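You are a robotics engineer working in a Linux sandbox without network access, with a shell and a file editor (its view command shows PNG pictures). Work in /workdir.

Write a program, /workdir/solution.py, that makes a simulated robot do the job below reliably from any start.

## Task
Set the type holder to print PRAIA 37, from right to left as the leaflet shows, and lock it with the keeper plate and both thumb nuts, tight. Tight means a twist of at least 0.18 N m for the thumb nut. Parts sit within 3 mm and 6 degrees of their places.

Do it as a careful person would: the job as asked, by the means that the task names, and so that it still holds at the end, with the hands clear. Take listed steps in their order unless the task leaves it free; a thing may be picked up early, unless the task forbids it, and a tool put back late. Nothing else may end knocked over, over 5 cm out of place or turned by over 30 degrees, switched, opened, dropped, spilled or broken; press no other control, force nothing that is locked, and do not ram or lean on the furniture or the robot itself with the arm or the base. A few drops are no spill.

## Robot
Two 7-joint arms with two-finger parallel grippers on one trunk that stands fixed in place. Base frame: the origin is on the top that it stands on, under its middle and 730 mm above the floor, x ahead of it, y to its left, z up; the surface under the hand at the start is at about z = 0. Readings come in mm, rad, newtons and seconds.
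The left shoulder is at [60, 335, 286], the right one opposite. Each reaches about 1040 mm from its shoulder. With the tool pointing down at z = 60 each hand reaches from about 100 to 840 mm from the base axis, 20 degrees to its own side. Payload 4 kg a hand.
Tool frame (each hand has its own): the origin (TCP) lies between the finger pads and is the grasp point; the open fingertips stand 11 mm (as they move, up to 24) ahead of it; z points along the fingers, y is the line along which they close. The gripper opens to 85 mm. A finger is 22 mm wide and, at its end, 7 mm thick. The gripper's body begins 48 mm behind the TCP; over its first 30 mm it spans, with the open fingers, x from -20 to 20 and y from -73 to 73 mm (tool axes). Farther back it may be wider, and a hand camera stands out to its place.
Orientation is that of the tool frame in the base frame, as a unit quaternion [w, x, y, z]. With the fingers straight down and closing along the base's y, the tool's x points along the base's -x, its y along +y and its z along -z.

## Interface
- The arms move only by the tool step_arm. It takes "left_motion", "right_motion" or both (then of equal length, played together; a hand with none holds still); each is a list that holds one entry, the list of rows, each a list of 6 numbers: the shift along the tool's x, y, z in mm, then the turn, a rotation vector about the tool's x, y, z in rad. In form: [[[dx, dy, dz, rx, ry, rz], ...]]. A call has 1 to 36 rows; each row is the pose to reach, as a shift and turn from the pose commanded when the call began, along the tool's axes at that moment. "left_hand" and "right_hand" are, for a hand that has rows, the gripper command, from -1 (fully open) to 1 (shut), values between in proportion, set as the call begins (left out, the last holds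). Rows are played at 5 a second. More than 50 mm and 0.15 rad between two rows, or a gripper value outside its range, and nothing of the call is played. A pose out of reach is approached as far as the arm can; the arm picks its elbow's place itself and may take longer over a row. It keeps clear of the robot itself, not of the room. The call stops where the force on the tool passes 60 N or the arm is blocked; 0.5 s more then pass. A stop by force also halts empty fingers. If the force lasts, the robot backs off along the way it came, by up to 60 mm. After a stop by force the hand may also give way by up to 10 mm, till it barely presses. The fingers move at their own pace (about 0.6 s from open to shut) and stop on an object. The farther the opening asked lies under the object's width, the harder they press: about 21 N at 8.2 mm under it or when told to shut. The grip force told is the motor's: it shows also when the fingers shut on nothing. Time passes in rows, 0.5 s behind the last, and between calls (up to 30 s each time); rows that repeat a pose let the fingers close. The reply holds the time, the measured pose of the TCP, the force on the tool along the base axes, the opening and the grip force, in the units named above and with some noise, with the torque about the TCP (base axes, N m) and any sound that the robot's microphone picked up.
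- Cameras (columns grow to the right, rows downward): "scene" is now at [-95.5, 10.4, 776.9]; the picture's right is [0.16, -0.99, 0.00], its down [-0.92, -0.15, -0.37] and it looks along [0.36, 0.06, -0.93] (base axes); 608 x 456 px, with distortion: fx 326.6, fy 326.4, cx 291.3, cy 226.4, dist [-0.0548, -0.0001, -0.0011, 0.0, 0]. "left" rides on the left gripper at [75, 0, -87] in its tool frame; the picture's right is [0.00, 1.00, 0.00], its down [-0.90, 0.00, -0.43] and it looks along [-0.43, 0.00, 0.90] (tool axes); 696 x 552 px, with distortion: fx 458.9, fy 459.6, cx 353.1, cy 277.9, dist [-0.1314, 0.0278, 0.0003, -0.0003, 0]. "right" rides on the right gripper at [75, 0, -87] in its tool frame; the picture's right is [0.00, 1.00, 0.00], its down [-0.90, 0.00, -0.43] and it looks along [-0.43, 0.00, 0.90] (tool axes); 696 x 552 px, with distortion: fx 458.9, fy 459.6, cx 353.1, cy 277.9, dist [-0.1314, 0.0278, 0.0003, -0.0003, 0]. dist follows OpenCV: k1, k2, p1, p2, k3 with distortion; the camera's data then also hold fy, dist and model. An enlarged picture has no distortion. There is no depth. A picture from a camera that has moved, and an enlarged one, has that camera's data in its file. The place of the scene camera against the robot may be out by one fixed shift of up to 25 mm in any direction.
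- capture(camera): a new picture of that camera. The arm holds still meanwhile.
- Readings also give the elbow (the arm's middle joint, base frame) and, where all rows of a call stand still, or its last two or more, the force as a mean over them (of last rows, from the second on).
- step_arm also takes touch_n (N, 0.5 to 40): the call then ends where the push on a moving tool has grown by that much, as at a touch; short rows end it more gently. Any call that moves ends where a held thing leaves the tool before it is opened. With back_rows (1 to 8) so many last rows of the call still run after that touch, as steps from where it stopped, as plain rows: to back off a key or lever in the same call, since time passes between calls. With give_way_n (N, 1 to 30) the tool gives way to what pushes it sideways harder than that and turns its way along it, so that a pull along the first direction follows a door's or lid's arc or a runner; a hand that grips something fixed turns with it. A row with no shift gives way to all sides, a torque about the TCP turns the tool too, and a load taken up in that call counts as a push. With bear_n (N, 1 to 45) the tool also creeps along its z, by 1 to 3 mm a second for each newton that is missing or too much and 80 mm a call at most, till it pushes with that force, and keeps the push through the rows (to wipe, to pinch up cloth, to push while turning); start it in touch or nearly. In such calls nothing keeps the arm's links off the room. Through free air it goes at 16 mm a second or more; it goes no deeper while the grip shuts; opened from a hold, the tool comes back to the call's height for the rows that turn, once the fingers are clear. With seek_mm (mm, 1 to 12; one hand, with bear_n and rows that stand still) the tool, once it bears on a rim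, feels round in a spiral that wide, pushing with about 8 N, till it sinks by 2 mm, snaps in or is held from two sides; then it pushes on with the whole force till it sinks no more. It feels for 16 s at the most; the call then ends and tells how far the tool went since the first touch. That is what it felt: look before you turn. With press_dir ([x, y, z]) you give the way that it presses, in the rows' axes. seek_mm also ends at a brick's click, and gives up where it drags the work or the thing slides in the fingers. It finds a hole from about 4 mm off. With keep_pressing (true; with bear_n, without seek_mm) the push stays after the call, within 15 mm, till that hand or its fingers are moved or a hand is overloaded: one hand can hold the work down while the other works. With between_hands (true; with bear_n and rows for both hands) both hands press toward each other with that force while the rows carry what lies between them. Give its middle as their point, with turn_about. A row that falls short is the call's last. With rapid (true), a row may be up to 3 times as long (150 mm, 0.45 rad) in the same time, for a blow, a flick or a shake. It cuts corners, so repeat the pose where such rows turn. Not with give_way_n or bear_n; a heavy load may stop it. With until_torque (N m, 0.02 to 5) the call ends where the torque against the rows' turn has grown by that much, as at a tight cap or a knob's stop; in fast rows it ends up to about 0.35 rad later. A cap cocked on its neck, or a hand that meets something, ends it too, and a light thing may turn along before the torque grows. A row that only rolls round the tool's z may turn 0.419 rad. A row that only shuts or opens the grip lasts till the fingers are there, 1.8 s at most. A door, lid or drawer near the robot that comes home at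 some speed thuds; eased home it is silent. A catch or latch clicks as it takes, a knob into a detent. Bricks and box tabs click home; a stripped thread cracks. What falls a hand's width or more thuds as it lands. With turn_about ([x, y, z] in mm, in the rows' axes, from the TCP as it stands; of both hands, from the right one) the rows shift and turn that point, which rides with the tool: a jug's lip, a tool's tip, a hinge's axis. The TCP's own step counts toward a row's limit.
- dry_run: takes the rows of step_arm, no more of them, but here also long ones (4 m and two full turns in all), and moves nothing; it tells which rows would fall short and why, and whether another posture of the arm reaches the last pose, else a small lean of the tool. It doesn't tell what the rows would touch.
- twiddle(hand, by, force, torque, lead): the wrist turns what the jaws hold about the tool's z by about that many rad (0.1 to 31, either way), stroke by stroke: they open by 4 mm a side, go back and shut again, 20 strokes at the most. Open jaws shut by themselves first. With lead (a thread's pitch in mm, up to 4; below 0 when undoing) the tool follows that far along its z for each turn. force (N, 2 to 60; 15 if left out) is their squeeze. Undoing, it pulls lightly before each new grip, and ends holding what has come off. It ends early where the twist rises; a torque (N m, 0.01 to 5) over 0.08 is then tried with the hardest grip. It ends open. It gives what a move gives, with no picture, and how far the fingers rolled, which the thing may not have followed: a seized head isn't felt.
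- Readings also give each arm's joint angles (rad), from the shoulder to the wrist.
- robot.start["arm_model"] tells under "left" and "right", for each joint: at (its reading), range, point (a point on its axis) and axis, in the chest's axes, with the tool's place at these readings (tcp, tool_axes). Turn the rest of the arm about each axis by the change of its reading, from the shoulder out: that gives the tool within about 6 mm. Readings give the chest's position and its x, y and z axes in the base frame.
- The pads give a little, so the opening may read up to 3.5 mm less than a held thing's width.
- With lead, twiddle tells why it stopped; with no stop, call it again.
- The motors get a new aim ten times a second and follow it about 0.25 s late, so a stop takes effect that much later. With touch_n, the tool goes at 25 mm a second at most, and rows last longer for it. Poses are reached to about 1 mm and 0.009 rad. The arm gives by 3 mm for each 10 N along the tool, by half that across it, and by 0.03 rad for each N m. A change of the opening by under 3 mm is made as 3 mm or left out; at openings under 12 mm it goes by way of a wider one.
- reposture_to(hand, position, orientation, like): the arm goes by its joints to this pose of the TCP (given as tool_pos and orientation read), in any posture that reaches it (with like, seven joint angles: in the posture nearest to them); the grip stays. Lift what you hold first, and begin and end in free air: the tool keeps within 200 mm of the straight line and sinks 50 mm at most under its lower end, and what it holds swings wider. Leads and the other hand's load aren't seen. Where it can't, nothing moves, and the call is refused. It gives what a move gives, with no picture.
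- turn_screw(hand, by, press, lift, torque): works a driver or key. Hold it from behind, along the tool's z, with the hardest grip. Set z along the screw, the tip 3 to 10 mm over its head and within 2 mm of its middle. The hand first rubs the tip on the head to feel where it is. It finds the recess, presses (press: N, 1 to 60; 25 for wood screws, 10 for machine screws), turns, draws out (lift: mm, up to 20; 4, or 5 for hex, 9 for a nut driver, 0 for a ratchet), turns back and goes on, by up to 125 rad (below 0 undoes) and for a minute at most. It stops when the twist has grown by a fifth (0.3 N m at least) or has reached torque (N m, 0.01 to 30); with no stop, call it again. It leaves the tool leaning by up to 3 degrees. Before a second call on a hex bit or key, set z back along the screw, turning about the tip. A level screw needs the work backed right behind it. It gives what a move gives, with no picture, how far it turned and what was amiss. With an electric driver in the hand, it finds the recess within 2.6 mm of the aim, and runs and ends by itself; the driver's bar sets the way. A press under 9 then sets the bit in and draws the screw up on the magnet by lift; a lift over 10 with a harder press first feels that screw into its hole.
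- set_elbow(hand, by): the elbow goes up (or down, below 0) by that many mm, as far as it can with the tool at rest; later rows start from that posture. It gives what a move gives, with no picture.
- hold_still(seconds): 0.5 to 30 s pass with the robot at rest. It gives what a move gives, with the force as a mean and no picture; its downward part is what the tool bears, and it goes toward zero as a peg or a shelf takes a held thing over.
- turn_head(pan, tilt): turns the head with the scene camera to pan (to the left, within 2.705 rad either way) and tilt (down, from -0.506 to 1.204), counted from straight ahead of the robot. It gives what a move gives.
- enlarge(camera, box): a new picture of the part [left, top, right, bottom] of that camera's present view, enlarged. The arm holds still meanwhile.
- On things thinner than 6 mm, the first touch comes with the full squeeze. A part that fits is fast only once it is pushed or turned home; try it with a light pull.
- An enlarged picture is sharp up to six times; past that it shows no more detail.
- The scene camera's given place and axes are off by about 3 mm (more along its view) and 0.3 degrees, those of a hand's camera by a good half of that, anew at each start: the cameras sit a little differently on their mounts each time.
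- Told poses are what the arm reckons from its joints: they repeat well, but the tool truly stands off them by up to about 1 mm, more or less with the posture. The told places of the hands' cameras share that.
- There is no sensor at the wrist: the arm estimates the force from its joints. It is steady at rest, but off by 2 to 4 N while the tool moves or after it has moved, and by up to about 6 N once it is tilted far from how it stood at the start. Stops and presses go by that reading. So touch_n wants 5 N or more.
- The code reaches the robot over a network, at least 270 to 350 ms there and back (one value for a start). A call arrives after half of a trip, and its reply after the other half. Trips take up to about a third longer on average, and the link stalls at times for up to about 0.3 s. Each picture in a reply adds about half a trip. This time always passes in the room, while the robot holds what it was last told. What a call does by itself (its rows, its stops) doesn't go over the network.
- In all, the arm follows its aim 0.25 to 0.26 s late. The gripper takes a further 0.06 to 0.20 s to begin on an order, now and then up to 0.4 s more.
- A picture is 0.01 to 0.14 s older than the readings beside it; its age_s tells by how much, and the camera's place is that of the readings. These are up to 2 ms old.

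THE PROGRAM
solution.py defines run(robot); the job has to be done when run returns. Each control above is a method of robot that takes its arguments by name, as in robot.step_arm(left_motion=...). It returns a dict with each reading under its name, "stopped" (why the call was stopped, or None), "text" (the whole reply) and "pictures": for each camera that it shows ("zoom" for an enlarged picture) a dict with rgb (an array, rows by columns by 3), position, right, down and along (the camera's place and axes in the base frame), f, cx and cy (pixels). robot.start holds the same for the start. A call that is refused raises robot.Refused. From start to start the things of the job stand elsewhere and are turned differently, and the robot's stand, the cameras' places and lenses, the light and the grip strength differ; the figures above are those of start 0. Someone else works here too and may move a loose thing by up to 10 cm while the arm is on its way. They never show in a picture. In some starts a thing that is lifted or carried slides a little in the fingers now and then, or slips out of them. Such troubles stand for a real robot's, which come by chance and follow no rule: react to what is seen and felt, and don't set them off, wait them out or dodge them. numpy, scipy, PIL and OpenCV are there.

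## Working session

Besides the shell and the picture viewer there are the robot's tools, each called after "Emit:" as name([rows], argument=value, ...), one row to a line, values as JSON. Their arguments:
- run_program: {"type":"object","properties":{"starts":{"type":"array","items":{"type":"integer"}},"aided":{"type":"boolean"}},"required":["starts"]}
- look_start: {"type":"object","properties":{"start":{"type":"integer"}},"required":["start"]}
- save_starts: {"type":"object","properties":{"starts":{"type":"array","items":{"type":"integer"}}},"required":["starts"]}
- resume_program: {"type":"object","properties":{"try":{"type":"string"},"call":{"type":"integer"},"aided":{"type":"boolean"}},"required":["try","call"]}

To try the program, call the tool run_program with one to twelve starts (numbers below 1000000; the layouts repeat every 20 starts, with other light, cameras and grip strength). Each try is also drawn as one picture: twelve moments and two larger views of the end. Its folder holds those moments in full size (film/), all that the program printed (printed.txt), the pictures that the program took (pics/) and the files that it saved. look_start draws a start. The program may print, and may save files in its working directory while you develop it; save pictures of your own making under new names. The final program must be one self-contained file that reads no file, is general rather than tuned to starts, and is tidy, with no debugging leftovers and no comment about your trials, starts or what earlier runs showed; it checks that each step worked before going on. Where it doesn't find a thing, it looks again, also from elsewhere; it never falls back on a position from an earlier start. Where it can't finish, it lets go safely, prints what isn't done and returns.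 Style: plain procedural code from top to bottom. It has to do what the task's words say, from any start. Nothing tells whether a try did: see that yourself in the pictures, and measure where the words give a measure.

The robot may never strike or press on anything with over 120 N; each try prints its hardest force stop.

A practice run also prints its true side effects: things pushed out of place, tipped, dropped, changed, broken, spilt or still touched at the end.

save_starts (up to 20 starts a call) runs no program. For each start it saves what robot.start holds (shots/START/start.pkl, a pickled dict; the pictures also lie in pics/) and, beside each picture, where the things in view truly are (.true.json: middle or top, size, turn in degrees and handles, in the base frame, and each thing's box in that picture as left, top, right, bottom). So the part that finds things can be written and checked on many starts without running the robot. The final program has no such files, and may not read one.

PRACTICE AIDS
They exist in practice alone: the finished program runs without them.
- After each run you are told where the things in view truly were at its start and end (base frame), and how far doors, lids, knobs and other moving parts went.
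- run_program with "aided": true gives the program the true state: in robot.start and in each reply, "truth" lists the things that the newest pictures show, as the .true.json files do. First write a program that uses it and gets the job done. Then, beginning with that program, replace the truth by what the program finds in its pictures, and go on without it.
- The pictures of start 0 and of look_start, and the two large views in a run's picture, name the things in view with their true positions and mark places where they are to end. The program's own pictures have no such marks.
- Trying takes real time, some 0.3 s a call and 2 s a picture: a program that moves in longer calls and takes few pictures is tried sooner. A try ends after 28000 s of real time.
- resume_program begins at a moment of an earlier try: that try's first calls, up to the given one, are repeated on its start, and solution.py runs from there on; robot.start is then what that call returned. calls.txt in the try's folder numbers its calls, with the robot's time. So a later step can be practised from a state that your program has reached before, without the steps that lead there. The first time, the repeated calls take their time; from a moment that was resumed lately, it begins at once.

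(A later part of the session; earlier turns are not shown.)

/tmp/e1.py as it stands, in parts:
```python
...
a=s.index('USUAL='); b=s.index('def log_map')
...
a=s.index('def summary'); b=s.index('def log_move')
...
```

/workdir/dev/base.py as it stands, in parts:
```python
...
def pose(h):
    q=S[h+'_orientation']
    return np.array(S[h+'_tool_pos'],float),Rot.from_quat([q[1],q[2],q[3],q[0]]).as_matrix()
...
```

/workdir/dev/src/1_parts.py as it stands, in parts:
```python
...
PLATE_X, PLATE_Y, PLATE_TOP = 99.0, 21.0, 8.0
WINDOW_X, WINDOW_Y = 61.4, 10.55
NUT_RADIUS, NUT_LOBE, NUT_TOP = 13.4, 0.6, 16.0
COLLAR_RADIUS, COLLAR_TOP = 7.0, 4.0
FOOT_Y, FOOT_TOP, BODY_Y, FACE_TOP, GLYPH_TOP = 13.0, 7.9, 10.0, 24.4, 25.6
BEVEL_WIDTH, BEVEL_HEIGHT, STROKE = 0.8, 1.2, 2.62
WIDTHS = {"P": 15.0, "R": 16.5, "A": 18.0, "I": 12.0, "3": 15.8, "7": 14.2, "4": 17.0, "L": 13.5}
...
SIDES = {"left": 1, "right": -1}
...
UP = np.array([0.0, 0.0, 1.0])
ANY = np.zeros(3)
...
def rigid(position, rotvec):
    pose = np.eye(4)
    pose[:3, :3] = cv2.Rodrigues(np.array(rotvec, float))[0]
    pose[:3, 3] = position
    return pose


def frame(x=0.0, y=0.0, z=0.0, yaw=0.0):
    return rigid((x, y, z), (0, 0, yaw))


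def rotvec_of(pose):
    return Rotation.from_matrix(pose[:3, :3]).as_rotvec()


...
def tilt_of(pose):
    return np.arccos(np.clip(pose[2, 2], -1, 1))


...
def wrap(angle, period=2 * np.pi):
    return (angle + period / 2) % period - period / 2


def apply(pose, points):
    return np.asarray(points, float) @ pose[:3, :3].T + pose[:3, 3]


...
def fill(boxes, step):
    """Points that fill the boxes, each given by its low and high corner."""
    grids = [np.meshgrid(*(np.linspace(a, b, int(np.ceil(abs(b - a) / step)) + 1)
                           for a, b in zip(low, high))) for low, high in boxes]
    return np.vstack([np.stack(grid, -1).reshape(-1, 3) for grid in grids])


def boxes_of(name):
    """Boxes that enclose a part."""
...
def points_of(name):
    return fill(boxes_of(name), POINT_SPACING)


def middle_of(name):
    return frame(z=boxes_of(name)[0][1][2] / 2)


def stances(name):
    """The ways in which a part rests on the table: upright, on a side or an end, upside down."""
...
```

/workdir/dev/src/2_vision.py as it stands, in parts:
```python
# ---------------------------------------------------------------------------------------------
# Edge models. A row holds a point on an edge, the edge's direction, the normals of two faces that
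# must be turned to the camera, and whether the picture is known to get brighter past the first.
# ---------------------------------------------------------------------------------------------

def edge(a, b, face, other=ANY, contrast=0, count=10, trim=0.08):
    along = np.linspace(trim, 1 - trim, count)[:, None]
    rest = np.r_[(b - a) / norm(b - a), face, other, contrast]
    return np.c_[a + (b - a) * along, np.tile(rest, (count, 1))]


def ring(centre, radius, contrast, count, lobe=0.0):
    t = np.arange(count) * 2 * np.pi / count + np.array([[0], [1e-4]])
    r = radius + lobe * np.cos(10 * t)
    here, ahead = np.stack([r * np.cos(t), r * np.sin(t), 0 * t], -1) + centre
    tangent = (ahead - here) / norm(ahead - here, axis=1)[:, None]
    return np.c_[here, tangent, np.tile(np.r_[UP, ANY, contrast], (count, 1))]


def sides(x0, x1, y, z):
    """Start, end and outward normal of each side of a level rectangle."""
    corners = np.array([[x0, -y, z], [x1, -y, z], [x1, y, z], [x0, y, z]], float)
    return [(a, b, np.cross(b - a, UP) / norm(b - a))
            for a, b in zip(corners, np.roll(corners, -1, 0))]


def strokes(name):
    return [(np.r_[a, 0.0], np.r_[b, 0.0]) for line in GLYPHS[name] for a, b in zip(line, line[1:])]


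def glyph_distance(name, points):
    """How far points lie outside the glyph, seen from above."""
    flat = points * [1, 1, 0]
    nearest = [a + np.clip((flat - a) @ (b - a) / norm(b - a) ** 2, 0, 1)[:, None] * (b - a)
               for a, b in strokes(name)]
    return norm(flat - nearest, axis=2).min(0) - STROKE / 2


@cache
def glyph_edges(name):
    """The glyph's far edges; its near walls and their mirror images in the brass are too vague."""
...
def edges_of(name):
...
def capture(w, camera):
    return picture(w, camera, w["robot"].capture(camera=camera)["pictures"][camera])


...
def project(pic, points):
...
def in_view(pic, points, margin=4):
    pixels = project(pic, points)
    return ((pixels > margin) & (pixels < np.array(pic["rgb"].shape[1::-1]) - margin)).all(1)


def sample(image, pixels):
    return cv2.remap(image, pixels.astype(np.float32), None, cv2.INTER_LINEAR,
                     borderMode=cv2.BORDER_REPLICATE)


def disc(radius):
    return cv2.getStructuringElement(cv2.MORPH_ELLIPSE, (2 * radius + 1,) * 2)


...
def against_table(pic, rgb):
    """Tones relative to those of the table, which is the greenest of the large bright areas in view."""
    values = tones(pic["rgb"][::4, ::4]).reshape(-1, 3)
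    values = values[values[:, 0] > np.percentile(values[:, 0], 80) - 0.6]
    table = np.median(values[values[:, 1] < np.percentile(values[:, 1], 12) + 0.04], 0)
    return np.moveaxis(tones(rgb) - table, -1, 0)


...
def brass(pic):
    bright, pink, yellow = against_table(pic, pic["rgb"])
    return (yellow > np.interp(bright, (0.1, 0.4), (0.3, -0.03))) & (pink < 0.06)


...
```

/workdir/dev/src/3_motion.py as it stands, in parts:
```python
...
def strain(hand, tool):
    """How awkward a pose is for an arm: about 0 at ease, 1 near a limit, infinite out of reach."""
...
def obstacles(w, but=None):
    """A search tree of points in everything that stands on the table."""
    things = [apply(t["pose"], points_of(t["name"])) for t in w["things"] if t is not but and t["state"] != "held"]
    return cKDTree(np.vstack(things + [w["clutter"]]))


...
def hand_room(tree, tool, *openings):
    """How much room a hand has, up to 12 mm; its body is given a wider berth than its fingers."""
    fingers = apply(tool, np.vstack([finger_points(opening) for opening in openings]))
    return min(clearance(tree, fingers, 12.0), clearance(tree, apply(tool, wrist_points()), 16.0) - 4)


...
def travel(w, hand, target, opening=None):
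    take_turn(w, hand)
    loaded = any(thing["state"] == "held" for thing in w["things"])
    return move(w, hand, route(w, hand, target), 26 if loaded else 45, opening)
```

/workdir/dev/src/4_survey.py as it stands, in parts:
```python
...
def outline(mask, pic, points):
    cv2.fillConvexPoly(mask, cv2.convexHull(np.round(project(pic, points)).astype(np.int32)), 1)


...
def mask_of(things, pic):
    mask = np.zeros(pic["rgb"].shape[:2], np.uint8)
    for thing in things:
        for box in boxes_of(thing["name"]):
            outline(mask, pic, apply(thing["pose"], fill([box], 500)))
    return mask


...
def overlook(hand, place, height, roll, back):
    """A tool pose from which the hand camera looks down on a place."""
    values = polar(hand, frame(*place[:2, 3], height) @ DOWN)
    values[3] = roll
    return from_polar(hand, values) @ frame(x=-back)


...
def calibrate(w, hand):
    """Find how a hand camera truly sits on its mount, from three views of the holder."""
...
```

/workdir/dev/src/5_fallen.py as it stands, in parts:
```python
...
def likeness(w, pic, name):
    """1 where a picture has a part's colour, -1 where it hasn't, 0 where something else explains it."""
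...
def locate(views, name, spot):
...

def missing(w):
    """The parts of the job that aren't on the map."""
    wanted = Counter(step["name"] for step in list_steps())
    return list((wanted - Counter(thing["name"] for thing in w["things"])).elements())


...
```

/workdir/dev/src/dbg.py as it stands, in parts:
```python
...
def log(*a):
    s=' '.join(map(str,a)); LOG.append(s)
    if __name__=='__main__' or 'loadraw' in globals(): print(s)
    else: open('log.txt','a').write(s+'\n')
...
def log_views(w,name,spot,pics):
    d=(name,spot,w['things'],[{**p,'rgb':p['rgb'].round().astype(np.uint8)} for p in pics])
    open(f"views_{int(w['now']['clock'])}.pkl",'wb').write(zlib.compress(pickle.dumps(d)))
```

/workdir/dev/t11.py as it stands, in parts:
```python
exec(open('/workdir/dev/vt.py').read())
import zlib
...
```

```bash
cd /workdir/runs; for s in 1 2 3 4 5 6; do echo "--- $s"; grep -h "^pick\|TRUTH\|outline\|collar\|RESULT\|dry run\|STOP\|DROPPED" 015_start$s/log.txt | grep -v "changed by as" | sed 's/ polar.*//; s/\.0\b//g' | uniq | cut -c1-125 | head -42; done
```

```text
--- 1
TRUTH nut [([455, -147, 8], -13, 0), ([355, -148, 8], 170, 0)]
pick nut right cost 0.16 width 26.8 flaw 0.00 direct True
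DROPPED nut [375.11 1.15 52.00 | 0 0 -12.96] 0.66
TRUTH nut [([378, 9, 23], -31, 10), ([355, -148, 8], 170, 0)]
   outline nut quality 0.69 middle [ 320.3 -329.2   42.3] z [ 0.09  0.06 -0.99] x [-0.16 -0.98 -0.07] low 32.8
   collar [0.93 0.93]
pick nut right cost 7.39 width 26.8 flaw 2.37 direct False
TRUTH nut [([378, 9, 23], -31, 10), ([355, -148, 8], 170, 0)]
   outline nut quality 0.68 middle [ 319.9 -330.    41.7] z [ 0.12  0.07 -0.99] x [-0.21 -0.97 -0.09] low 31.7
   collar [0.91 0.93]
pick nut right cost 6.35 width 26.8 flaw 1.18 direct False
TRUTH nut [([378, 9, 23], -31, 10), ([355, -148, 8], 170, 0)]
   outline nut quality 0.68 middle [ 320.7 -329.7   38. ] z [-0.12 -0.03  0.99] x [-0.43 -0.9  -0.08] low 28.8
   collar [0.91 0.86]
pick nut right cost 0.49 width 26.8 flaw 0.00 direct True
RESULT nut True
pick plate right cost 0.07 width 42 flaw 0.00 direct True
DROPPED plate [335.27 22.06 48.00 | 0 0 -90.85] 0
TRUTH plate [([325, 25, 16], -89, 36)]
   outline plate quality 0.56 middle [334.6  24.4   7.4] z [-0.98 -0.07  0.19] x [ 0.06 -1.   -0.07] low -20.5
   outline plate quality 0.48 middle [ 509.1 -256.8   38.3] z [0.75 0.1  0.65] x [ 0.28 -0.94 -0.18] low 2.5
   outline nut quality 0.42 middle [321.1 -25.5  10.9] z [ 0.88  0.33 -0.33] x [0.24 0.27 0.93] low -5
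   outline nut quality 0.66 middle [ 327.4 -323.5   25.3] z [-0.19 -0.21  0.96] x [0.31 0.92 0.26] low 15.1
   collar [0.88 0.92]
TRUTH plate [([325, 25, 16], -89, 36)]
   outline plate quality 0.56 middle [343.3  14.5   7.1] z [0.96 0.03 0.27] x [-0.03  1.    0.02] low -16.5
   outline nut quality 0.42 middle [321.5 -24.7  11.6] z [ 0.88  0.34 -0.32] x [0.19 0.34 0.92] low -4.4
   outline nut quality 0.66 middle [ 326.7 -324.3   29.2] z [ 0.11  0.25 -0.96] x [ 0.06 -0.97 -0.24] low 17.7
   collar [0.89 0.93]
RESULT plate False
--- 2
TRUTH R [([321, -136, 12], 106, 0)]
pick R right cost 0.05 width 20 flaw 0.00 direct True
DROPPED R [359.49 -66.51 46.50 | 0 0 106.34] 0.34
TRUTH R [([350, -42, 26], 95, 62)]
   outline R quality 0.84 middle [349.6 -42.4  25.5] z [-0.04  0.95  0.32] x [ 0.21 -0.3   0.93] low 11.4
pick R right cost 6.71 width 20 flaw 1.84 direct False
pick R right cost 0.34 width 20 flaw 0.00 direct True
pick R right cost 0.67 width 20 flaw 0.00 direct True
RESULT R True
pick plate left cost 0.38 width 42 flaw 0.00 direct True
DROPPED plate [330.79 -89.53 48.00 | 0 0 4.25] 0
TRUTH plate [([329, -100, 15], -175, 33)]
pick plate right cost 2.07 width 10.45 flaw 1.55 direct False
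TRUTH plate [([329, -100, 15], -175, 33)]
pick plate left cost 2.10 width 10.45 flaw 1.55 direct False
   dry run: left hand would fall short: row 9, 10, 11, 12, 13, 14 (row 9: joint 6, 7 at its end (1 is at the shoulder); short
pick plate left cost 1.62 width 10.45 flaw 1.55 direct False
TRUTH plate [([329, -100, 15], -175, 33)]
pick plate right cost 2.29 width 10.45 flaw 1.55 direct False
   dry run: right hand would fall short: row 22, 23, 24, 25, 26, 27 (row 22: the arm would meet the robot's body; short by 22
pick plate right cost 1.79 width 10.45 flaw 1.55 direct False
   dry run: right hand would fall short: row 24, 25, 26, 27 (row 24: the arm would meet the robot's body; short by 9 mm and 0
pick plate right cost 1.79 width 10.45 flaw 1.55 direct False
TRUTH plate [([329, -100, 15], -175, 33)]
   outline plate quality 0.65 middle [ 329.  -101.2   17. ] z [ 0.06 -0.71  0.7 ] x [-1.   -0.09 -0.01] low -1.4
pick plate right cost 5.50 width 10.45 flaw 1.55 direct False
TRUTH plate [([329, -98, 15], -175, 34)]
   outline plate quality 0.58 middle [333.  -59.7  16.2] z [0.31 0.76 0.57] x [-0.93  0.36  0.02] low -5.3
   outline plate quality 0.53 middle [431.4 -86.3  17.2] z [-0.02  0.6   0.8 ] x [ 0.88 -0.36  0.29] low -26.1
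   outline plate quality 0.56 middle [450.  -90.8  29.9] z [-0.01  0.7   0.71] x [ 0.91 -0.29  0.3 ] low -15.9
   outline plate quality 0.58 middle [330.3 -99.6  17. ] z [ 0.07 -0.72  0.69] x [-1.   -0.09  0.  ] low -1.2
TRUTH plate [([329, -98, 15], -175, 34)]
pick plate right cost 2.86 width 10.45 flaw 2.35 direct False
TRUTH plate [([329, -98, 15], -175, 34)]
pick plate right cost 2.89 width 10.45 flaw 2.35 direct False
   dry run: right hand would fall short: row 24, 25, 26, 27 (row 24: the arm would meet the robot's body; short by 2 mm and 0
pick plate right cost 2.39 width 10.45 flaw 2.35 direct False
TRUTH plate [([329, -98, 15], -175, 34)]
pick plate left cost 2.90 width 10.45 flaw 2.35 direct False
   dry run: left hand would fall short: row 10, 11, 12, 13, 14 (row 10: joint 6, 7 at its end (1 is at the shoulder); short b
pick plate left cost 2.40 width 10.45 flaw 2.35 direct False
   dry run: left hand would fall short: row 10, 11, 12, 13, 14 (row 10: joint 6, 7 at its end (1 is at the shoulder); short b
--- 3
TRUTH I [([278, -137, 12], -162, 0)]
pick I left cost 0.22 width 20 flaw 0.00 direct True
DROPPED I [309.15 -78.17 36.60 | 0 0 18.42] 0.54
TRUTH I [([307, -86, 10], -166, 64)]
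   outline I quality 0.85 middle [307.4 -86.    9.4] z [-0.73 -0.16  0.67] x [-0.64 -0.2  -0.75] low -4.2
pick I left cost 2.75 width 20 flaw 1.04 direct False
   dry run: left hand would fall short: row 12, 13, 14 (row 12: joint 7 at its end (1 is at the shoulder); short by 0 mm and 
pick I left cost 3.00 width 20 flaw 1.21 direct False
      > t111.3 l n4 [] at [303.3, -85.6, 69] err [0.2, 0.3, 0.8] F [-0.1, 0.1, -1.8] o 0 g 28.7 j7 -0.794 STOP the held thing
TRUTH I [([304, -89, 11], -172, 60)]
   outline I quality 0.84 middle [304.4 -89.3   8.9] z [-0.73 -0.06  0.68] x [-0.67 -0.12 -0.73] low -4.8
pick I left cost 3.04 width 20 flaw 1.21 direct False
pick I left cost 1.13 width 20 flaw 0.00 direct True
RESULT I True
pick P left cost 0.57 width 15 flaw 0.22 direct False
pick P right cost 0.74 width 20 flaw 0.00 direct True
   dry run: right hand would fall short: row 8, 9, 10, 11, 12, 13, 14 (row 8: the arm would meet the robot's body; short by 4
pick P right cost 0.35 width 15 flaw 0.21 direct False
   dry run: right hand would fall short: row 12, 13, 14 (row 12: the arm would meet the robot's body; short by 4 mm and 1.222
pick P right cost 0.34 width 15 flaw 0.21 direct False
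   dry run: right hand would fall short: row 12, 13, 14 (row 12: joint 7 at its end (1 is at the shoulder); short by 3 mm and
pick P right cost 0.49 width 20 flaw 0.35 direct False
pick P right cost 0.28 width 20 flaw 0.00 direct True
   dry run: right hand would fall short: row 13, 14 (row 13: the arm would meet the robot's body; short by 0 mm and 0.122 rad
pick P right cost 0.34 width 15 flaw 0.21 direct False
pick P right cost 0.16 width 20 flaw 0.00 direct True
DROPPED P [306.57 96.27 43.20 | 0 0 5.89] 0.68
TRUTH P [([334, 101, 8], -134, 90)]
   outline P quality 0.88 middle [334.1 101.2   8.4] z [0.63 0.71 0.31] x [ 0.17  0.26 -0.95] low -3.2
pick P left cost 2.56 width 25.6 flaw 0.88 direct False
      > t379.1 l n2 [0.19] at [286.6, 197.7, 35.8] err [0.3, -0.4, 0.1] F [-1.1, 3, -0.4] o 27.6 g 0.1 j7 1.316 STOP the forc
TRUTH P [([283, 189, 8], 168, 90)]
   outline P quality 0.87 middle [284.  188.5   6.3] z [ 0.97 -0.19  0.13] x [ 0.12 -0.07 -0.99] low -3.4
pick P right cost 2.22 width 20 flaw 0.69 direct False
   dry run: right hand would fall short: row 16, 17, 18, 19, 20, 21, 22, 23, 24, 25, 26, 27 (row 16: joint 6, 7 at its end (1
pick P right cost 2.22 width 20 flaw 0.69 direct False
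   dry run: right hand would fall short: row 16, 17, 18, 19, 22 (row 16: joint 6, 7 at its end (1 is at the shoulder); short 
pick P right cost 2.22 width 20 flaw 0.69 direct False
   dry run: right hand would fall short: row 16, 17, 18, 19, 22 (row 16: joint 6, 7 at its end (1 is at the shoulder); short 
pick P right cost 2.22 width 20 flaw 0.69 direct False
   dry run: right hand would fall short: row 16, 17, 18, 19, 20 (row 16: joint 6, 7 at its end (1 is at the shoulder); short 
pick P right cost 2.22 width 20 flaw 0.69 direct False
--- 4
TRUTH nut [([304, -102, 8], 143, 0), ([359, -196, 8], 137, 0)]
pick nut right cost 0.07 width 26.8 flaw 0.00 direct True
DROPPED nut [302.20 -55.81 36.60 | 0 0 -0.59] 0.66
TRUTH nut []
   outline nut quality 0.88 middle [ 357.5 -152.1    6.7] z [-0.2  -0.3  -0.93] x [ 0.21 -0.94  0.26] low -6.2
   collar [0.51 0.76]
pick nut left cost 1.94 width 26.8 flaw 0.86 direct False
TRUTH nut [([425, -217, 8], 81, 0), ([359, -196, 8], 137, 0)]
pick nut left cost 0.83 width 26.8 flaw 0.00 direct True
RESULT nut True
pick R left cost 0.29 width 20 flaw 0.00 direct True
DROPPED R [296.48 79.95 52.00 | 0 0 153.55] 0.73
TRUTH R [([358, 119, 8], -176, 90)]
   outline R quality 0.89 middle [357.8 119.5   7.1] z [-1.   -0.07 -0.06] x [ 0.05  0.03 -1.  ] low -2.1
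pick R left cost 0.92 width 26 flaw 0.89 direct False
TRUTH R [([395, -97, 8], -176, 90)]
   outline R quality 0.69 middle [396.6 -96.8   0.7] z [-0.42 -0.01 -0.91] x [-0.9  -0.07  0.42] low -14.6
pick R left cost 2.77 width 26 flaw 0.76 direct False
   dry run: left hand would fall short: row 12, 13, 14 (row 12: joint 7 at its end (1 is at the shoulder); short by 0 mm and 
pick R left cost 3.36 width 26 flaw 1.08 direct False
   dry run: left hand would fall short: row 11, 12, 13, 14 (row 11: joint 7 at its end (1 is at the shoulder); short by 0 mm 
pick R left cost 3.46 width 26 flaw 1.08 direct False
TRUTH R [([416, 111, 12], -88, 0)]
pick R right cost 0.51 width 20 flaw 0.00 direct True
RESULT R True
pick plate right cost 3.02 width 42 flaw 0.00 direct True
DROPPED plate [254.64 59.98 48.00 | 0 0 -92.33] 0
TRUTH plate [([246, 63, 16], -90, 36)]
   outline plate quality 0.54 middle [278.6  57.5  -2.6] z [-0.87  0.4   0.29] x [-0.39 -0.92  0.1 ] low -33.9
TRUTH plate [([246, 63, 16], -90, 36)]
   outline plate quality 0.53 middle [279.2  58.3  -2.5] z [-0.87  0.43  0.26] x [-0.4  -0.9   0.16] low -39.8
RESULT plate False
--- 5
TRUTH R [([331, -56, 12], 85, 0)]
pick R right cost 0.31 width 20 flaw 0.31 direct False
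pick R right cost 1.15 width 20 flaw 0.00 direct True
DROPPED R [375.86 63.46 52.00 | 0 0 54.06] 0.35
TRUTH R [([376, 55, 30], 35, 73)]
   outline R quality 0.85 middle [376.1  55.7  27.7] z [ 0.06 -0.23 -0.97] x [-0.8  -0.59  0.09] low 12.3
pick R right cost 2.49 width 16.4 flaw 0.80 direct False
TRUTH R [([161, -90, 12], 6, 0)]
pick R left cost 0.41 width 20 flaw 0.00 direct True
TRUTH R [([184, -22, 12], 7, 0)]
pick R left cost 0.74 width 20 flaw 0.00 direct True
RESULT R True
pick P left cost 0.02 width 20 flaw 0.00 direct True
DROPPED P [345.00 75.58 46.50 | 0 0 -90.50] 0.39
TRUTH P [([376, 50, 22], -179, 90)]
   outline P quality 0.86 middle [376.   50.3  20.5] z [ 1.   -0.03 -0.07] x [0.07 0.01 1.  ] low 12
TRUTH P [([376, 50, 22], -179, 90)]
   outline P quality 0.69 middle [375.9  49.9  21.1] z [ 0.99 -0.04 -0.1 ] x [-0.1  -0.06 -0.99] low 11.8
RESULT P False
--- 6
TRUTH plate [([135, 109, 4], -165, 0)]
pick plate right cost 0.30 width 42 flaw 0.00 direct True
   dry run: right hand would fall short: row 10, 11, 12, 13, 14 (row 10: the arm would meet the robot's body; short by 3 mm a
pick plate right cost 0.44 width 42 flaw 0.00 direct True
DROPPED plate [266.86 37.13 48.00 | 0 0 87.25] 0.01
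TRUTH plate [([269, 37, 28], -92, 3)]
   outline A quality 0.70 middle [ 269.5 -282.5   37. ] z [-0.96 -0.22  0.16] x [-0.26  0.63 -0.73] low 19.8
   outline plate quality 0.65 middle [269.6  37.1  30.4] z [0.25 0.   0.97] x [-0.03 -1.    0.01] low 20.1
pick plate left cost 1.68 width 10.45 flaw 1.55 direct False
TRUTH plate [([276, 36, 28], -89, 1)]
   outline A quality 0.51 middle [255.4 -16.8  10.2] z [-0.04  0.06  1.  ] x [ 0.57 -0.82  0.07] low -3.2
   outline A quality 0.70 middle [ 270.5 -282.9   35.8] z [-0.96 -0.27  0.08] x [ 0.24 -0.63  0.74] low 19.5
   outline plate quality 0.65 middle [276.4  36.2  30.7] z [0.21 0.02 0.98] x [-0.01  1.   -0.02] low 20.4
pick plate right cost 2.15 width 10.45 flaw 1.55 direct False
TRUTH plate [([283, 37, 27], -91, 4)]
   outline plate quality 0.66 middle [284.1  36.5  30.3] z [0.25 0.   0.97] x [-0.01 -1.    0.01] low 20.7
pick plate left cost 3.02 width 10.45 flaw 1.95 direct False
TRUTH plate [([290, 37, 27], -91, 3)]
   outline plate quality 0.70 middle [290.6  36.4  30. ] z [ 0.24 -0.    0.97] x [ 0.02  1.   -0.01] low 20.5
pick plate left cost 3.66 width 10.45 flaw 1.95 direct False
TRUTH plate [([290, 36, 26], -91, 24)]
   outline plate quality 0.68 middle [288.3  36.3  28.7] z [-0.57  0.01  0.82] x [ 0.02  1.   -0.  ] low 13.3
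pick plate right cost 3.08 width 42 flaw 0.90 direct False
   dry run: right hand would fall short: row 22, 23, 24, 25, 26, 27 (row 22: the arm would meet the robot's body; short by 4 
pick plate right cost 2.58 width 42 flaw 0.90 direct False
TRUTH plate [([302, 35, 26], -90, 0)]
   outline plate quality 0.73 middle [302.1  34.9  28.8] z [ 0.19 -0.    0.98] x [-0.01 -1.    0.  ] low 20.9
pick plate left cost 3.47 width 10.45 flaw 1.55 direct False
   dry run: left hand would fall short: row 23, 24, 25, 26, 27 (row 23: the arm would meet the robot's body; short by 2 mm an
pick plate left cost 3.47 width 10.45 flaw 1.55 direct False
TRUTH plate [([302, 35, 26], -90, 0)]
   outline plate quality 0.74 middle [302.   34.9  27.6] z [0.06 0.   1.  ] x [ 0.01  1.   -0.  ] low 22.1
pick plate left cost 4.15 width 42 flaw 1.40 direct False
TRUTH plate [([284, 35, 19], -90, 54)]
   outline plate quality 0.56 middle [293.1  32.2  14.4] z [-0.99  0.    0.14] x [-0. -1.  0.] low -7.4
TRUTH plate [([284, 35, 19], -90, 54)]
   outline plate quality 0.56 middle [293.4  32.6  13.8] z [ 0.99 -0.   -0.14] x [-0.01 -1.   -0.02] low -9.5
RESULT plate False
```

```bash
cd /workdir/dev; grep -h -B4 -A2 "STOP the forc[e a-z]* [^c]" ../runs/015_start3/log.txt | grep -B4 -A2 t379.1 | cut -c1-190; cat > t12.py <<'E'
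exec(open('/workdir/dev/vt.py').read())
import zlib,sys,re
def loadv(f):
    name,spot,things,pics=pickle.loads(zlib.decompress(open(f,'rb').read()))
    for p in pics: p['rgb']=p['rgb'].astype(np.float32)
    return name,spot,{'things':things},pics
def crop(pic,name,pose,like=None,size=200):
    r=130 if name=='plate' else 26
    c=(pose@middle_of(name))[:3,3]; u=project(pic,[c])[0]; h=r*pic['f'][0]/norm(c-pic['pose'][:3,3]); s=size/2/h
    M=np.array([[s,0,size/2-s*u[0]],[0,s,size/2-s*u[1]]])
    im=cv2.warpAffine(pic['rgb'][:,:,::-1].astype(np.uint8),M,(size,size),flags=cv2.INTER_CUBIC)
    if like is not None:
        m=cv2.warpAffine((like>0).astype(np.uint8)*255,M,(size,size))>127
        cv2.drawContours(im,cv2.findContours(m.astype(np.uint8),1,1)[0],-1,(0,0,255),1)
    for b in boxes_of(name):
        q=project(pic,apply(pose,fill([b],500)))*s+M[:,2]
        for i in range(8):
            for k in (1,2,4):
                if not i&k: cv2.line(im,tuple(q[i].round().astype(int)),tuple(q[i|k].round().astype(int)),(255,0,0),1)
    return im
if __name__=='__main__':
    for f in sorted(glob.glob('/workdir/runs/015*/views_*.pkl'),key=lambda f:(f.split('/')[3],int(f.split('_')[-1][:-4]))):
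        n,s,w,p=loadv(f); print(f[23:-4].replace('/views',''),n,s[:2].round().astype(int).tolist(),len(p),end='; ')
E
python3 t12.py
```

```text
put down at [272.00 192.00 7.50 | -0.0 90.0 -11.51]
      > t373.6 l n12 [] at [285.9, 198.0, 61.5] err [-0.3, -0.1, -0.1] F [-1.8, 0.3, -2.5] o 25.2 g 35.6 j7 1.314 
      > t375.9 l n7 [8] at [286.4, 198.1, 39.6] err [0.2, 0.0, -0.0] F [-1.1, 1.8, -1.4] o 25.2 g 35.4 j7 1.319 
      > t377.9 l n7 [7] at [286.5, 197.6, 35.6] err [0.2, -0.5, 5.4] F [-1.7, 1.5, -1.6] o 25.2 g 35.5 j7 1.318 STOP the force on the tool changed by as much as was asked; the c
      > t379.1 l n2 [0.19] at [286.6, 197.7, 35.8] err [0.3, -0.4, 0.1] F [-1.1, 3.0, -0.4] o 27.6 g 0.1 j7 1.316 STOP the force on the tool passed its limit at 60 N (the readings
      > t381.2 l n6 [] at [290.1, 217.0, 84.1] err [0.2, -0.0, 0.1] F [-1.8, -1.1, -2.2] o 28.0 g 0.1 j7 1.353 
LOST
1_102 nut [381, 10] 3; 1_117 nut [328, -320] 3; 1_162 nut [321, -329] 3; 1_212 nut [321, -329] 3; 1_296 plate [335, 22] 3; 1_337 plate [308, -318] 2; 1_361 plate [328, -322] 3; 1_378 plate [338, -340] 3; 1_397 nut [335, 22] 3; 1_422 nut [308, -318] 2; 1_462 plate [335, 22] 3; 1_479 plate [308, -318] 2; 1_503 plate [328, -322] 3; 1_520 plate [338, -340] 3; 1_529 plate [310, -344] 2; 1_549 nut [335, 22] 3; 1_574 nut [308, -318] 2; 2_97 R [358, -62] 3; 2_319 plate [335, -107] 3; 2_375 plate [329, -98] 3; 2_393 plate [382, -104] 3; 2_413 plate [402, -102] 3; 2_432 plate [250, -112] 3; 2_600 plate [335, -106] 3; 2_619 plate [316, -110] 3; 3_97 I [317, -76] 3; 3_146 I [317, -84] 3; 3_354 P [296, 95] 3; 3_416 P [272, 192] 3; 4_100 nut [300, -46] 3; 4_116 nut [354, -150] 3; 4_273 R [287, 84] 3; 4_333 R [408, -96] 3; 4_463 plate [255, 61] 3; 4_482 plate [260, -268] 3; 4_499 plate [280, -270] 3; 4_516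 plate [290, -288] 3; 4_534 plate [260, -292] 3; 4_570 plate [255, 61] 3; 4_589 plate [260, -268] 3; 4_605 plate [280, -270] 3; 4_623 plate [290, -288] 3; 4_641 plate [260, -292] 3; 5_138 R [372, 58] 3; 5_316 P [345, 69] 3; 5_361 P [345, 69] 3; 6_99 A [267, 37] 3; 6_116 A [246, -18] 3; 6_156 A [260, -268] 3; 6_175 plate [267, 37] 3; 6_226 A [269, 37] 3; 6_245 A [252, -18] 3; 6_262 A [260, -268] 3; 6_281 plate [269, 37] 3; 6_339 plate [276, 36] 3; 6_391 plate [283, 37] 3; 6_443 plate [290, 36] 3; 6_505 plate [291, 36] 3; 6_557 plate [301, 35] 3; 6_608 plate [302, 35] 3; 6_627 plate [280, -270] 3; 6_644 plate [260, -268] 3; 6_661 plate [290, -288] 3; 6_679 plate [260, -292] 3; 6_717 plate [302, 35] 3; 6_736 plate [282, -268] 3; 6_752 plate [260, -268] 3; 6_770 plate [288, -288] 3; 6_787 plate [260, -292] 3; 
```

```bash
cd /workdir/dev; cat > t13.py <<'E'
__name__='x'
exec(open('/workdir/dev/t12.py').read())
rows=[]
for c in sys.argv[1:]:
    s,t=c.split('_')[-2:]; run=c.split('_')[0] if c.count('_')==2 else '015'
    n,spot,w,pics=loadv(f'/workdir/runs/{run}_start{s}/views_{t}.pkl')
    views=[(p,likeness(w,p,n)) for p in pics]; t0=time.time()
    print(c,end=' '); pose=locate(*([w] if 'w' in locate.__code__.co_varnames else []),views,n,spot)
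    if pose is None: pose=frame(*spot[:2],10); print('none')
    rows.append(np.hstack([crop(p,n,pose,l) for p,l in (views*2)[:3]]))
if len(rows)%2: rows.append(rows[0]*0)
cv2.imwrite('/workdir/dev/a.png',np.vstack([np.hstack(rows[k:k+2]) for k in range(0,len(rows),2)]))
E
python3 t13.py 1_102 2_97 3_97 3_354 4_116 4_333 5_138 5_316 1_117 6_175 | cut -c1-50
```

```text
1_102 none
2_97    outline R quality 0.84 middle [349.6 -41.9
3_97    outline I quality 0.85 middle [307.4 -86. 
3_354    outline P quality 0.88 middle [334.2 101.
4_116    outline nut quality 0.88 middle [ 358.1 -
   collar [0.55 0.61]
4_333    outline R quality 0.69 middle [396.6 -96.
5_138    outline R quality 0.85 middle [375.9  55.
5_316    outline P quality 0.86 middle [376.   50.
1_117    outline nut quality 0.69 middle [ 320.8 -
   collar [0.92 0.92]
6_175    outline plate quality 0.65 middle [269.7 
```

View /workdir/dev/a.png

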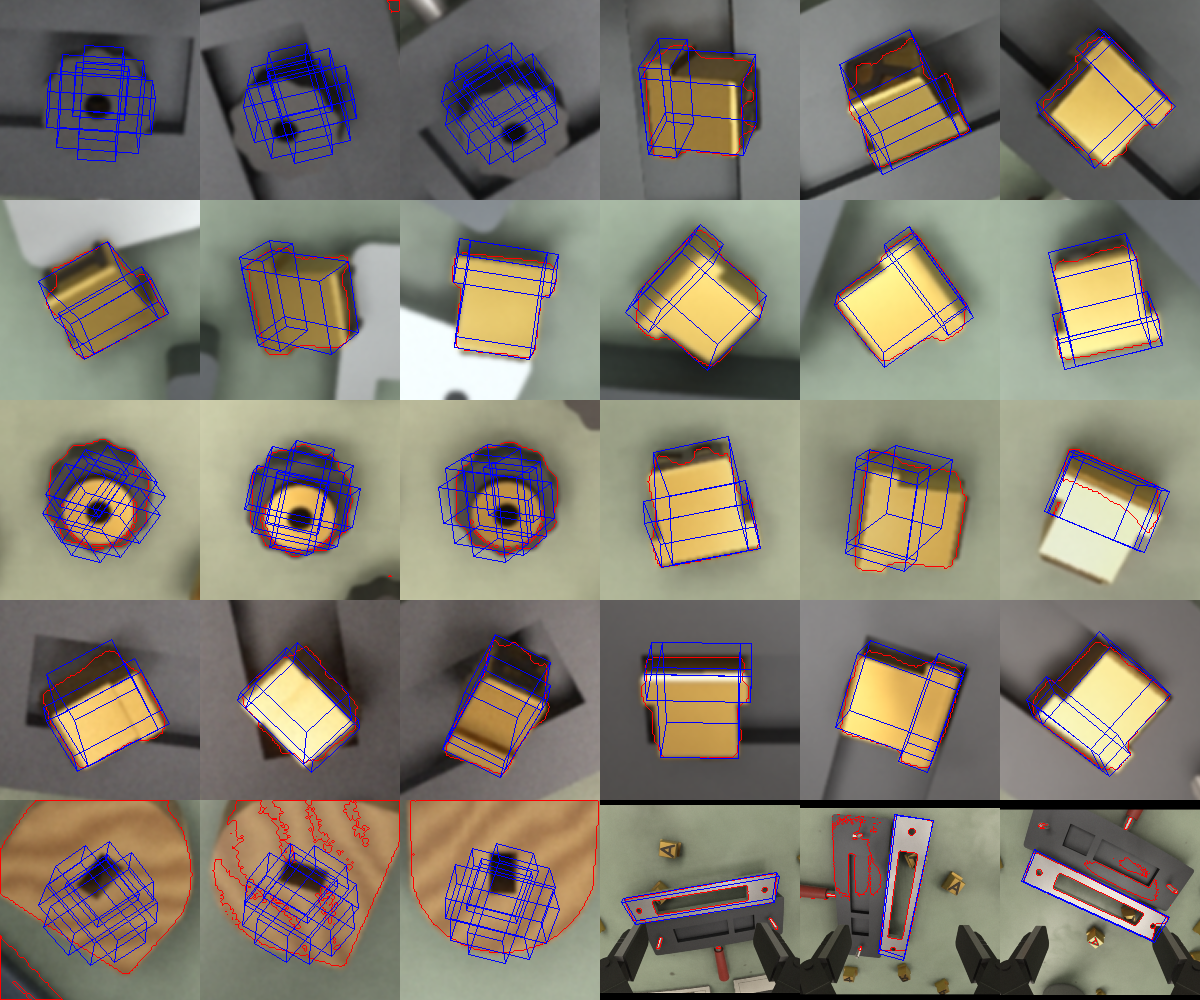

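```bash
cd /workdir/dev; python3 t13.py 1_296 2_319 4_463 6_717 | cut -c1-50
```

```text
1_296    outline plate quality 0.55 middle [336.8 
none
2_319    outline plate quality 0.60 middle [336.2 
4_463    outline plate quality 0.54 middle [279.1 
none
6_717    outline plate quality 0.57 middle [293.1 
none
```

View /workdir/dev/a.png

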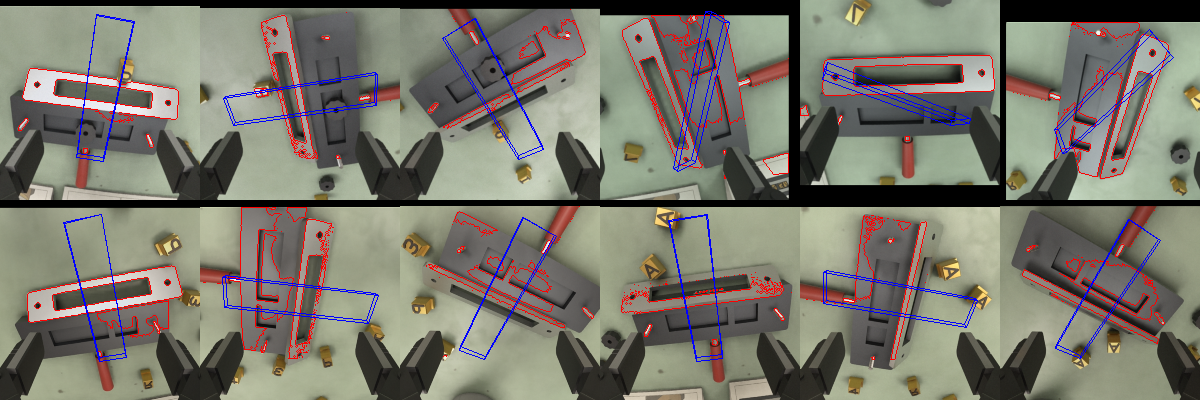

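```bash
cd /workdir/dev; cat > /tmp/e6.py <<'E'
import sys; sys.path.insert(0,'/workdir/dev'); from ed import *
p='/workdir/dev/src/5_fallen.py'; s=open(p).read()
tail=s[s.index('def missing(w)'):]
open(p,'w').write('''# ---------------------------------------------------------------------------------------------
# Finding a part that the head camera misses, however it lies, by its edges in several close views
# ---------------------------------------------------------------------------------------------

@cache
def wireframe(name):
    """Edge rows round all faces of a part, about its middle."""
    if name == "nut":
        rims = [ring((0, 0, z), NUT_RADIUS, 0, 20, NUT_LOBE) for z in (NUT_TOP, COLLAR_TOP)]
        upper = np.vstack([rims[0], ring((0, 0, NUT_TOP), NUT_BORE, 0, 8)])
        lower = np.vstack([rims[1], ring(ANY, NUT_BORE, 0, 8), ring(ANY, COLLAR_RADIUS, 0, 12)])
        walls = np.vstack([*rims, lower[-12:], *(edge(a, b, UP, count=1, trim=0.5) for a, b
                                                 in zip(rims[0][::2, :3], rims[1][::2, :3]))])
        lower[:, 6:9], walls[:, 6:9] = -UP, walls[:, :3] * [1, 1, 0] / NUT_RADIUS
        rows = np.vstack([upper, lower, walls])
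    elif name == "plate":
        rows = np.vstack([edges_of(name)[::5], *(edge(a, b, out, count=5) for z in (0, PLATE_TOP)
                                                 for a, b, out in sides(-PLATE_X, PLATE_X, PLATE_Y, z))])
    else:
        x, rows = WIDTHS[name] / 2, []
        for y, rim, cap, face in ((FOOT_Y, BEVEL_HEIGHT, 0, -UP), (BODY_Y, FACE_TOP - BEVEL_HEIGHT, FACE_TOP, UP)):
            rows += [edge(a, b, face, count=3, trim=0.2)
                     for a, b, _ in sides(BEVEL_WIDTH - x, x - BEVEL_WIDTH, y - BEVEL_WIDTH, cap)]
            for (a, b, out), (c, d, _) in zip(sides(-x, x, y, rim), sides(-x, x, y, FOOT_TOP)):
                ends = [(a, b), (a, c), (b, d)] + [(c, d)] * int(abs(out[1]))
                rows += [edge(p, q, out, count=4, trim=0.15) for p, q in ends]
        rows = np.vstack(rows)
    return np.c_[apply(inv(middle_of(name)), rows[:, :3]), rows[:, 3:9]].reshape(-1, 3, 3)


def plausible(w, pic, name):
    """Where in a picture a part may be, going by its colour and by what else is known to be there."""
    bright = against_table(pic, pic["rgb"])[0]
    own = brass(pic) | (bright < {"plate": np.inf, "nut": -0.4}.get(name, -np.inf))
    own = cv2.morphologyEx(own.astype(np.uint8), cv2.MORPH_CLOSE, disc(5))
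    others = mask_of([thing for thing in w["things"] if thing["name"] not in ("holder", "plate")], pic)
    for tool, box in pic["covers"]:
        outline(others, pic, apply(tool, fill([box], 500)))
    return own & (cv2.dilate(others, disc(3)) == 0)


def edge_distances(pic, mask):
    """For each of 12 directions, how far each pixel is from an edge near the mask that faces that way."""
    edges = (cv2.Canny(pic["rgb"].astype(np.uint8), 16, 32, L2gradient=True) > 0) & (cv2.dilate(mask, disc(9)) > 0)
    dx, dy = (cv2.Sobel(pic["rgb"], -1, *order) for order in ((1, 0), (0, 1)))
    facing = np.angle(np.square(dx + 1j * dy).sum(2)) / 2
    return np.array([cv2.distanceTransform(np.uint8(~edges | (abs(wrap(facing - k * np.pi / 12, np.pi)) > 0.35)),
                                           cv2.DIST_L2, 3) for k in range(12)])


def edge_match(views, name, centres, turns, reach):
    """For many poses of a part at once, how well its edges lie within reach pixels of those seen, up to 1."""
    wire = np.einsum("nij,mkj->knmi", turns, wireframe(name), optimize=True)
    wire[0] += centres[:, None]
    total, count = 0, 10
    for pic, distances in views:
        rays = wire[0] - pic["pose"][:3, 3]
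        x, y = (project(pic, wire[0].reshape(-1, 3)).T + 0.5).astype(int).reshape(2, *rays.shape[:2])
        normals = np.cross(rays, wire[1]) @ pic["pose"][:3, :2]
        facing = np.round(np.arctan2(normals[..., 1], normals[..., 0]) * 12 / np.pi).astype(int) % 12
        gaps = distances[facing, y.clip(0, distances.shape[1] - 1), x.clip(0, distances.shape[2] - 1)]
        weights = np.clip(-np.einsum("nmi,nmi->nm", rays, wire[2]) / norm(rays[:, :1], axis=2), 0, 0.7)
        total, count = total + (weights / (1 + (gaps / reach) ** 2)).sum(1), count + weights.sum(1)
    return total / (count - 9) + 0.03 * np.minimum(wire[0, ..., 2].min(1) + 0.5, 0)


def locate(w, pics, name, spot):
    """The pose of a part near a spot, by a random search that narrows on the best poses; or None."""
    masks = [plausible(w, pic, name) for pic in pics]
    cells = fill([((-56, -56, 4), (56, 56, 52))], 4.0) + spot * [1, 1, 0]
    votes = sum(sample(mask, project(pic, cells)[None])[0] * in_view(pic, cells) for pic, mask in zip(pics, masks))
    known = cKDTree(np.vstack([apply(thing["pose"], points_of(thing["name"])) for thing in w["things"]]))
    odds = np.maximum(votes - 1.0, 0) ** 3 * (known.query(cells)[0] > 3) * np.exp(-norm((cells - spot)[:, :2], axis=1) / 25)
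    if np.count_nonzero(odds) < 30:
        return None
    views = [(pic, edge_distances(pic, mask)) for pic, mask in zip(pics, masks)]
    random = np.random.default_rng(len(w["failures"]))
    arms = norm(np.cross(abs(wireframe(name)[:, 0]).max(0), np.eye(3)), axis=1)
    resting = [(frame(yaw=yaw) @ stance)[:3, :3] for stance in stances(name) for yaw in np.radians(range(0, 360, 3))]
    centres, turns = random.choice(cells, 6000, p=odds / odds.sum()), random.choice(resting, 6000)
    for size, keep in zip(np.geomspace(5, 0.25, 45), np.geomspace(1200, 12, 45).astype(int)):
        count = len(centres)
        steps = size * random.normal(size=(count, max(1500 // count, 2), 6)) * random.integers(2, size=(count, 1, 6))
        steps[:, 0] = 0
        nudges = Rotation.from_rotvec((steps[..., 3:] / arms).reshape(-1, 3)).as_matrix().reshape(count, -1, 3, 3)
        centres, turns = (centres[:, None] + steps[..., :3]).reshape(-1, 3), (turns[:, None] @ nudges).reshape(-1, 3, 3)
        scores = edge_match(views, name, centres, turns, 1 + 1.5 * size)
        best = scores.reshape(count, -1).argmax(1) + np.arange(count) * steps.shape[1]
        best = best[np.argsort(-scores[best])[:keep]]
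        centres, turns = centres[best], turns[best]
    pose = rigid(centres[0], rotvec_of(turns[0])) @ inv(middle_of(name))
    log(f"   outline {name} quality {scores.max():.2f} middle {centres[0].round(1)} tilt {np.degrees(tilt_of(pose)):.0f} z {pose[:3, 2].round(2)} x {pose[:3, 0].round(2)} low {apply(pose, points_of(name))[:, 2].min():.1f}")  #DBG
    w["located"] = pose  #DBG
    if name == "nut":
        pose = pose @ frame(yaw=np.arctan2(pose[2, 1], pose[2, 0]))
    return pose if scores.max() > 0.6 else None


def look_round(w, name, spot):
    """Look at a spot from three sides with a hand camera; gives the part's pose if it lies near it."""
    tree = obstacles(w)
    tours = {hand: [overlook(hand, frame(*spot[:2]), 125, roll, -10) for roll in (1.9, 0, -1.9)] for hand in SIDES}
    tours = {hand: [tool for tool in tour if strain(hand, tool) < 3 and hand_room(tree, tool, 85) > 8]
             for hand, tour in tours.items()}
    hand = max(SIDES, key=lambda hand: (len(tours[hand]), hand in w["calibrated"], hand in w["working"]))
    if len(tours[hand]) < 2 or not (hand in w["calibrated"] or calibrate(w, hand)):
        return None
    pics = [capture(w, hand) for tool in tours[hand] if travel(w, hand, tool, 85)]
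    log_views(w, name, spot, pics)  #DBG
    return locate(w, pics, name, spot) if len(pics) > 1 else None


'''+tail)
sub('1_','NUT_RADIUS, NUT_LOBE, NUT_TOP = 13.4, 0.6, 16.0','NUT_RADIUS, NUT_LOBE, NUT_BORE, NUT_TOP = 13.4, 0.6, 3.35, 16.0')
sub('1_','COLLAR_RADIUS, COLLAR_TOP = 7.0, 4.0','COLLAR_RADIUS, COLLAR_TOP = 8.6, 4.0')
s=open('/workdir/dev/src/2_vision.py').read().replace('3.35','NUT_BORE'); open('/workdir/dev/src/2_vision.py','w').write(s)
E
python3 /tmp/e6.py
cat > t13.py <<'E'
__name__='x'
exec(open('/workdir/dev/t12.py').read())
def crop(pic,name,pose,size=200):
    r=125 if name=='plate' else 24
    m=pose@middle_of(name); c=m[:3,3]; u=project(pic,[c])[0]; h=r*pic['f'][0]/norm(c-pic['pose'][:3,3]); s=size/2/h
    M=np.array([[s,0,size/2-s*u[0]],[0,s,size/2-s*u[1]]])
    im=cv2.warpAffine(pic['rgb'][:,:,::-1].astype(np.uint8),M,(size,size),flags=cv2.INTER_CUBIC)
    W=wireframe(name); P=apply(m,W[:,0]); vis=((P-pic['pose'][:3,3])*(W[:,2]@m[:3,:3].T)).sum(1)<0
    for q in project(pic,P[vis])*s+M[:,2]: cv2.circle(im,tuple((q*16).astype(int)),20,(0,0,255),-1,cv2.LINE_AA,4)
    return im
rows=[]
for c in sys.argv[1:]:
    s,t=c.split('_')[-2:]; run=c.split('_')[0] if c.count('_')==2 else '015'
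    n,spot,w,pics=loadv(f'/workdir/runs/{run}_start{s}/views_{t}.pkl'); w['failures']=[]
    t0=time.time(); print(c,end=' '); locate(w,pics,n,spot)
    if 'located' not in w: print('none'); continue
    rows.append(np.hstack([crop(p,n,w['located']) for p in (pics*2)[:3]]))
print(time.time()-t0)
if len(rows)%2: rows.append(rows[0]*0)
cv2.imwrite('/workdir/dev/a.png',np.vstack([np.hstack(rows[k:k+2]) for k in range(0,len(rows),2)]))
E
python3 t13.py 1_102 2_97 3_97 3_354 4_116 4_333 5_138 5_316 1_117 6_175 1_296 2_319 4_463 6_717 | cut -c1-150
```

```text
1_102    outline nut quality 0.73 middle [378.3   9.3  23.9] tilt 9 z [-0.15 -0.01  0.99] x [0.98 0.09 0.15] low 14.6
2_97    outline R quality 0.87 middle [349.8 -41.1  26.5] tilt 63 z [-0.08  0.88  0.46] x [-0.04  0.46 -0.89] low 13.3
3_97    outline I quality 0.81 middle [305.7 -86.3  10.5] tilt 63 z [-0.86 -0.22  0.45] x [-0.44 -0.11 -0.89] low -0.6
3_354    outline P quality 0.76 middle [334.7 101.8   7.1] tilt 90 z [ 0.66  0.75 -0.  ] x [ 0.01 -0.01 -1.  ] low -0.5
4_116    outline nut quality 0.80 middle [ 357.  -152.5    7.6] tilt 180 z [ 0.  0. -1.] x [ 0.96 -0.29 -0.  ] low -0.4
4_333    outline R quality 0.77 middle [393.8 -96.7   8.2] tilt 88 z [-1.   -0.08  0.03] x [0.03 0.   1.  ] low -0.5
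5_138    outline R quality 0.84 middle [377.   55.3  29.8] tilt 74 z [ 0.53 -0.8   0.28] x [0.83 0.56 0.  ] low 13.7
5_316    outline P quality 0.74 middle [377.1  50.1  21.3] tilt 90 z [1.   0.01 0.  ] x [-0.   -0.01  1.  ] low 13.7
1_117    outline nut quality 0.42 middle [ 334.6 -324.5   18.1] tilt 79 z [ 0.82 -0.55  0.18] x [ 0.54  0.6  -0.59] low 2.9
6_175    outline plate quality 0.91 middle [269.   36.9  27.8] tilt 3 z [0.06 0.   1.  ] x [ 0.03  1.   -0.01] low 22.0
1_296    outline plate quality 0.83 middle [325.3  24.7  16.1] tilt 37 z [-0.6  -0.02  0.8 ] x [-0.02  1.    0.  ] low 0.1
2_319    outline plate quality 0.92 middle [329.4 -99.4  15.1] tilt 33 z [ 0.05 -0.55  0.84] x [1.   0.09 0.  ] low -0.0
4_463    outline plate quality 0.89 middle [246.8  63.2  15.5] tilt 36 z [-0.59  0.    0.81] x [-0.01 -1.   -0.  ] low -0.4
6_717    outline plate quality 0.83 middle [284.6  34.9  19.4] tilt 54 z [-0.81  0.    0.59] x [-0. -1. -0.] low -0.1
2.992863655090332
```

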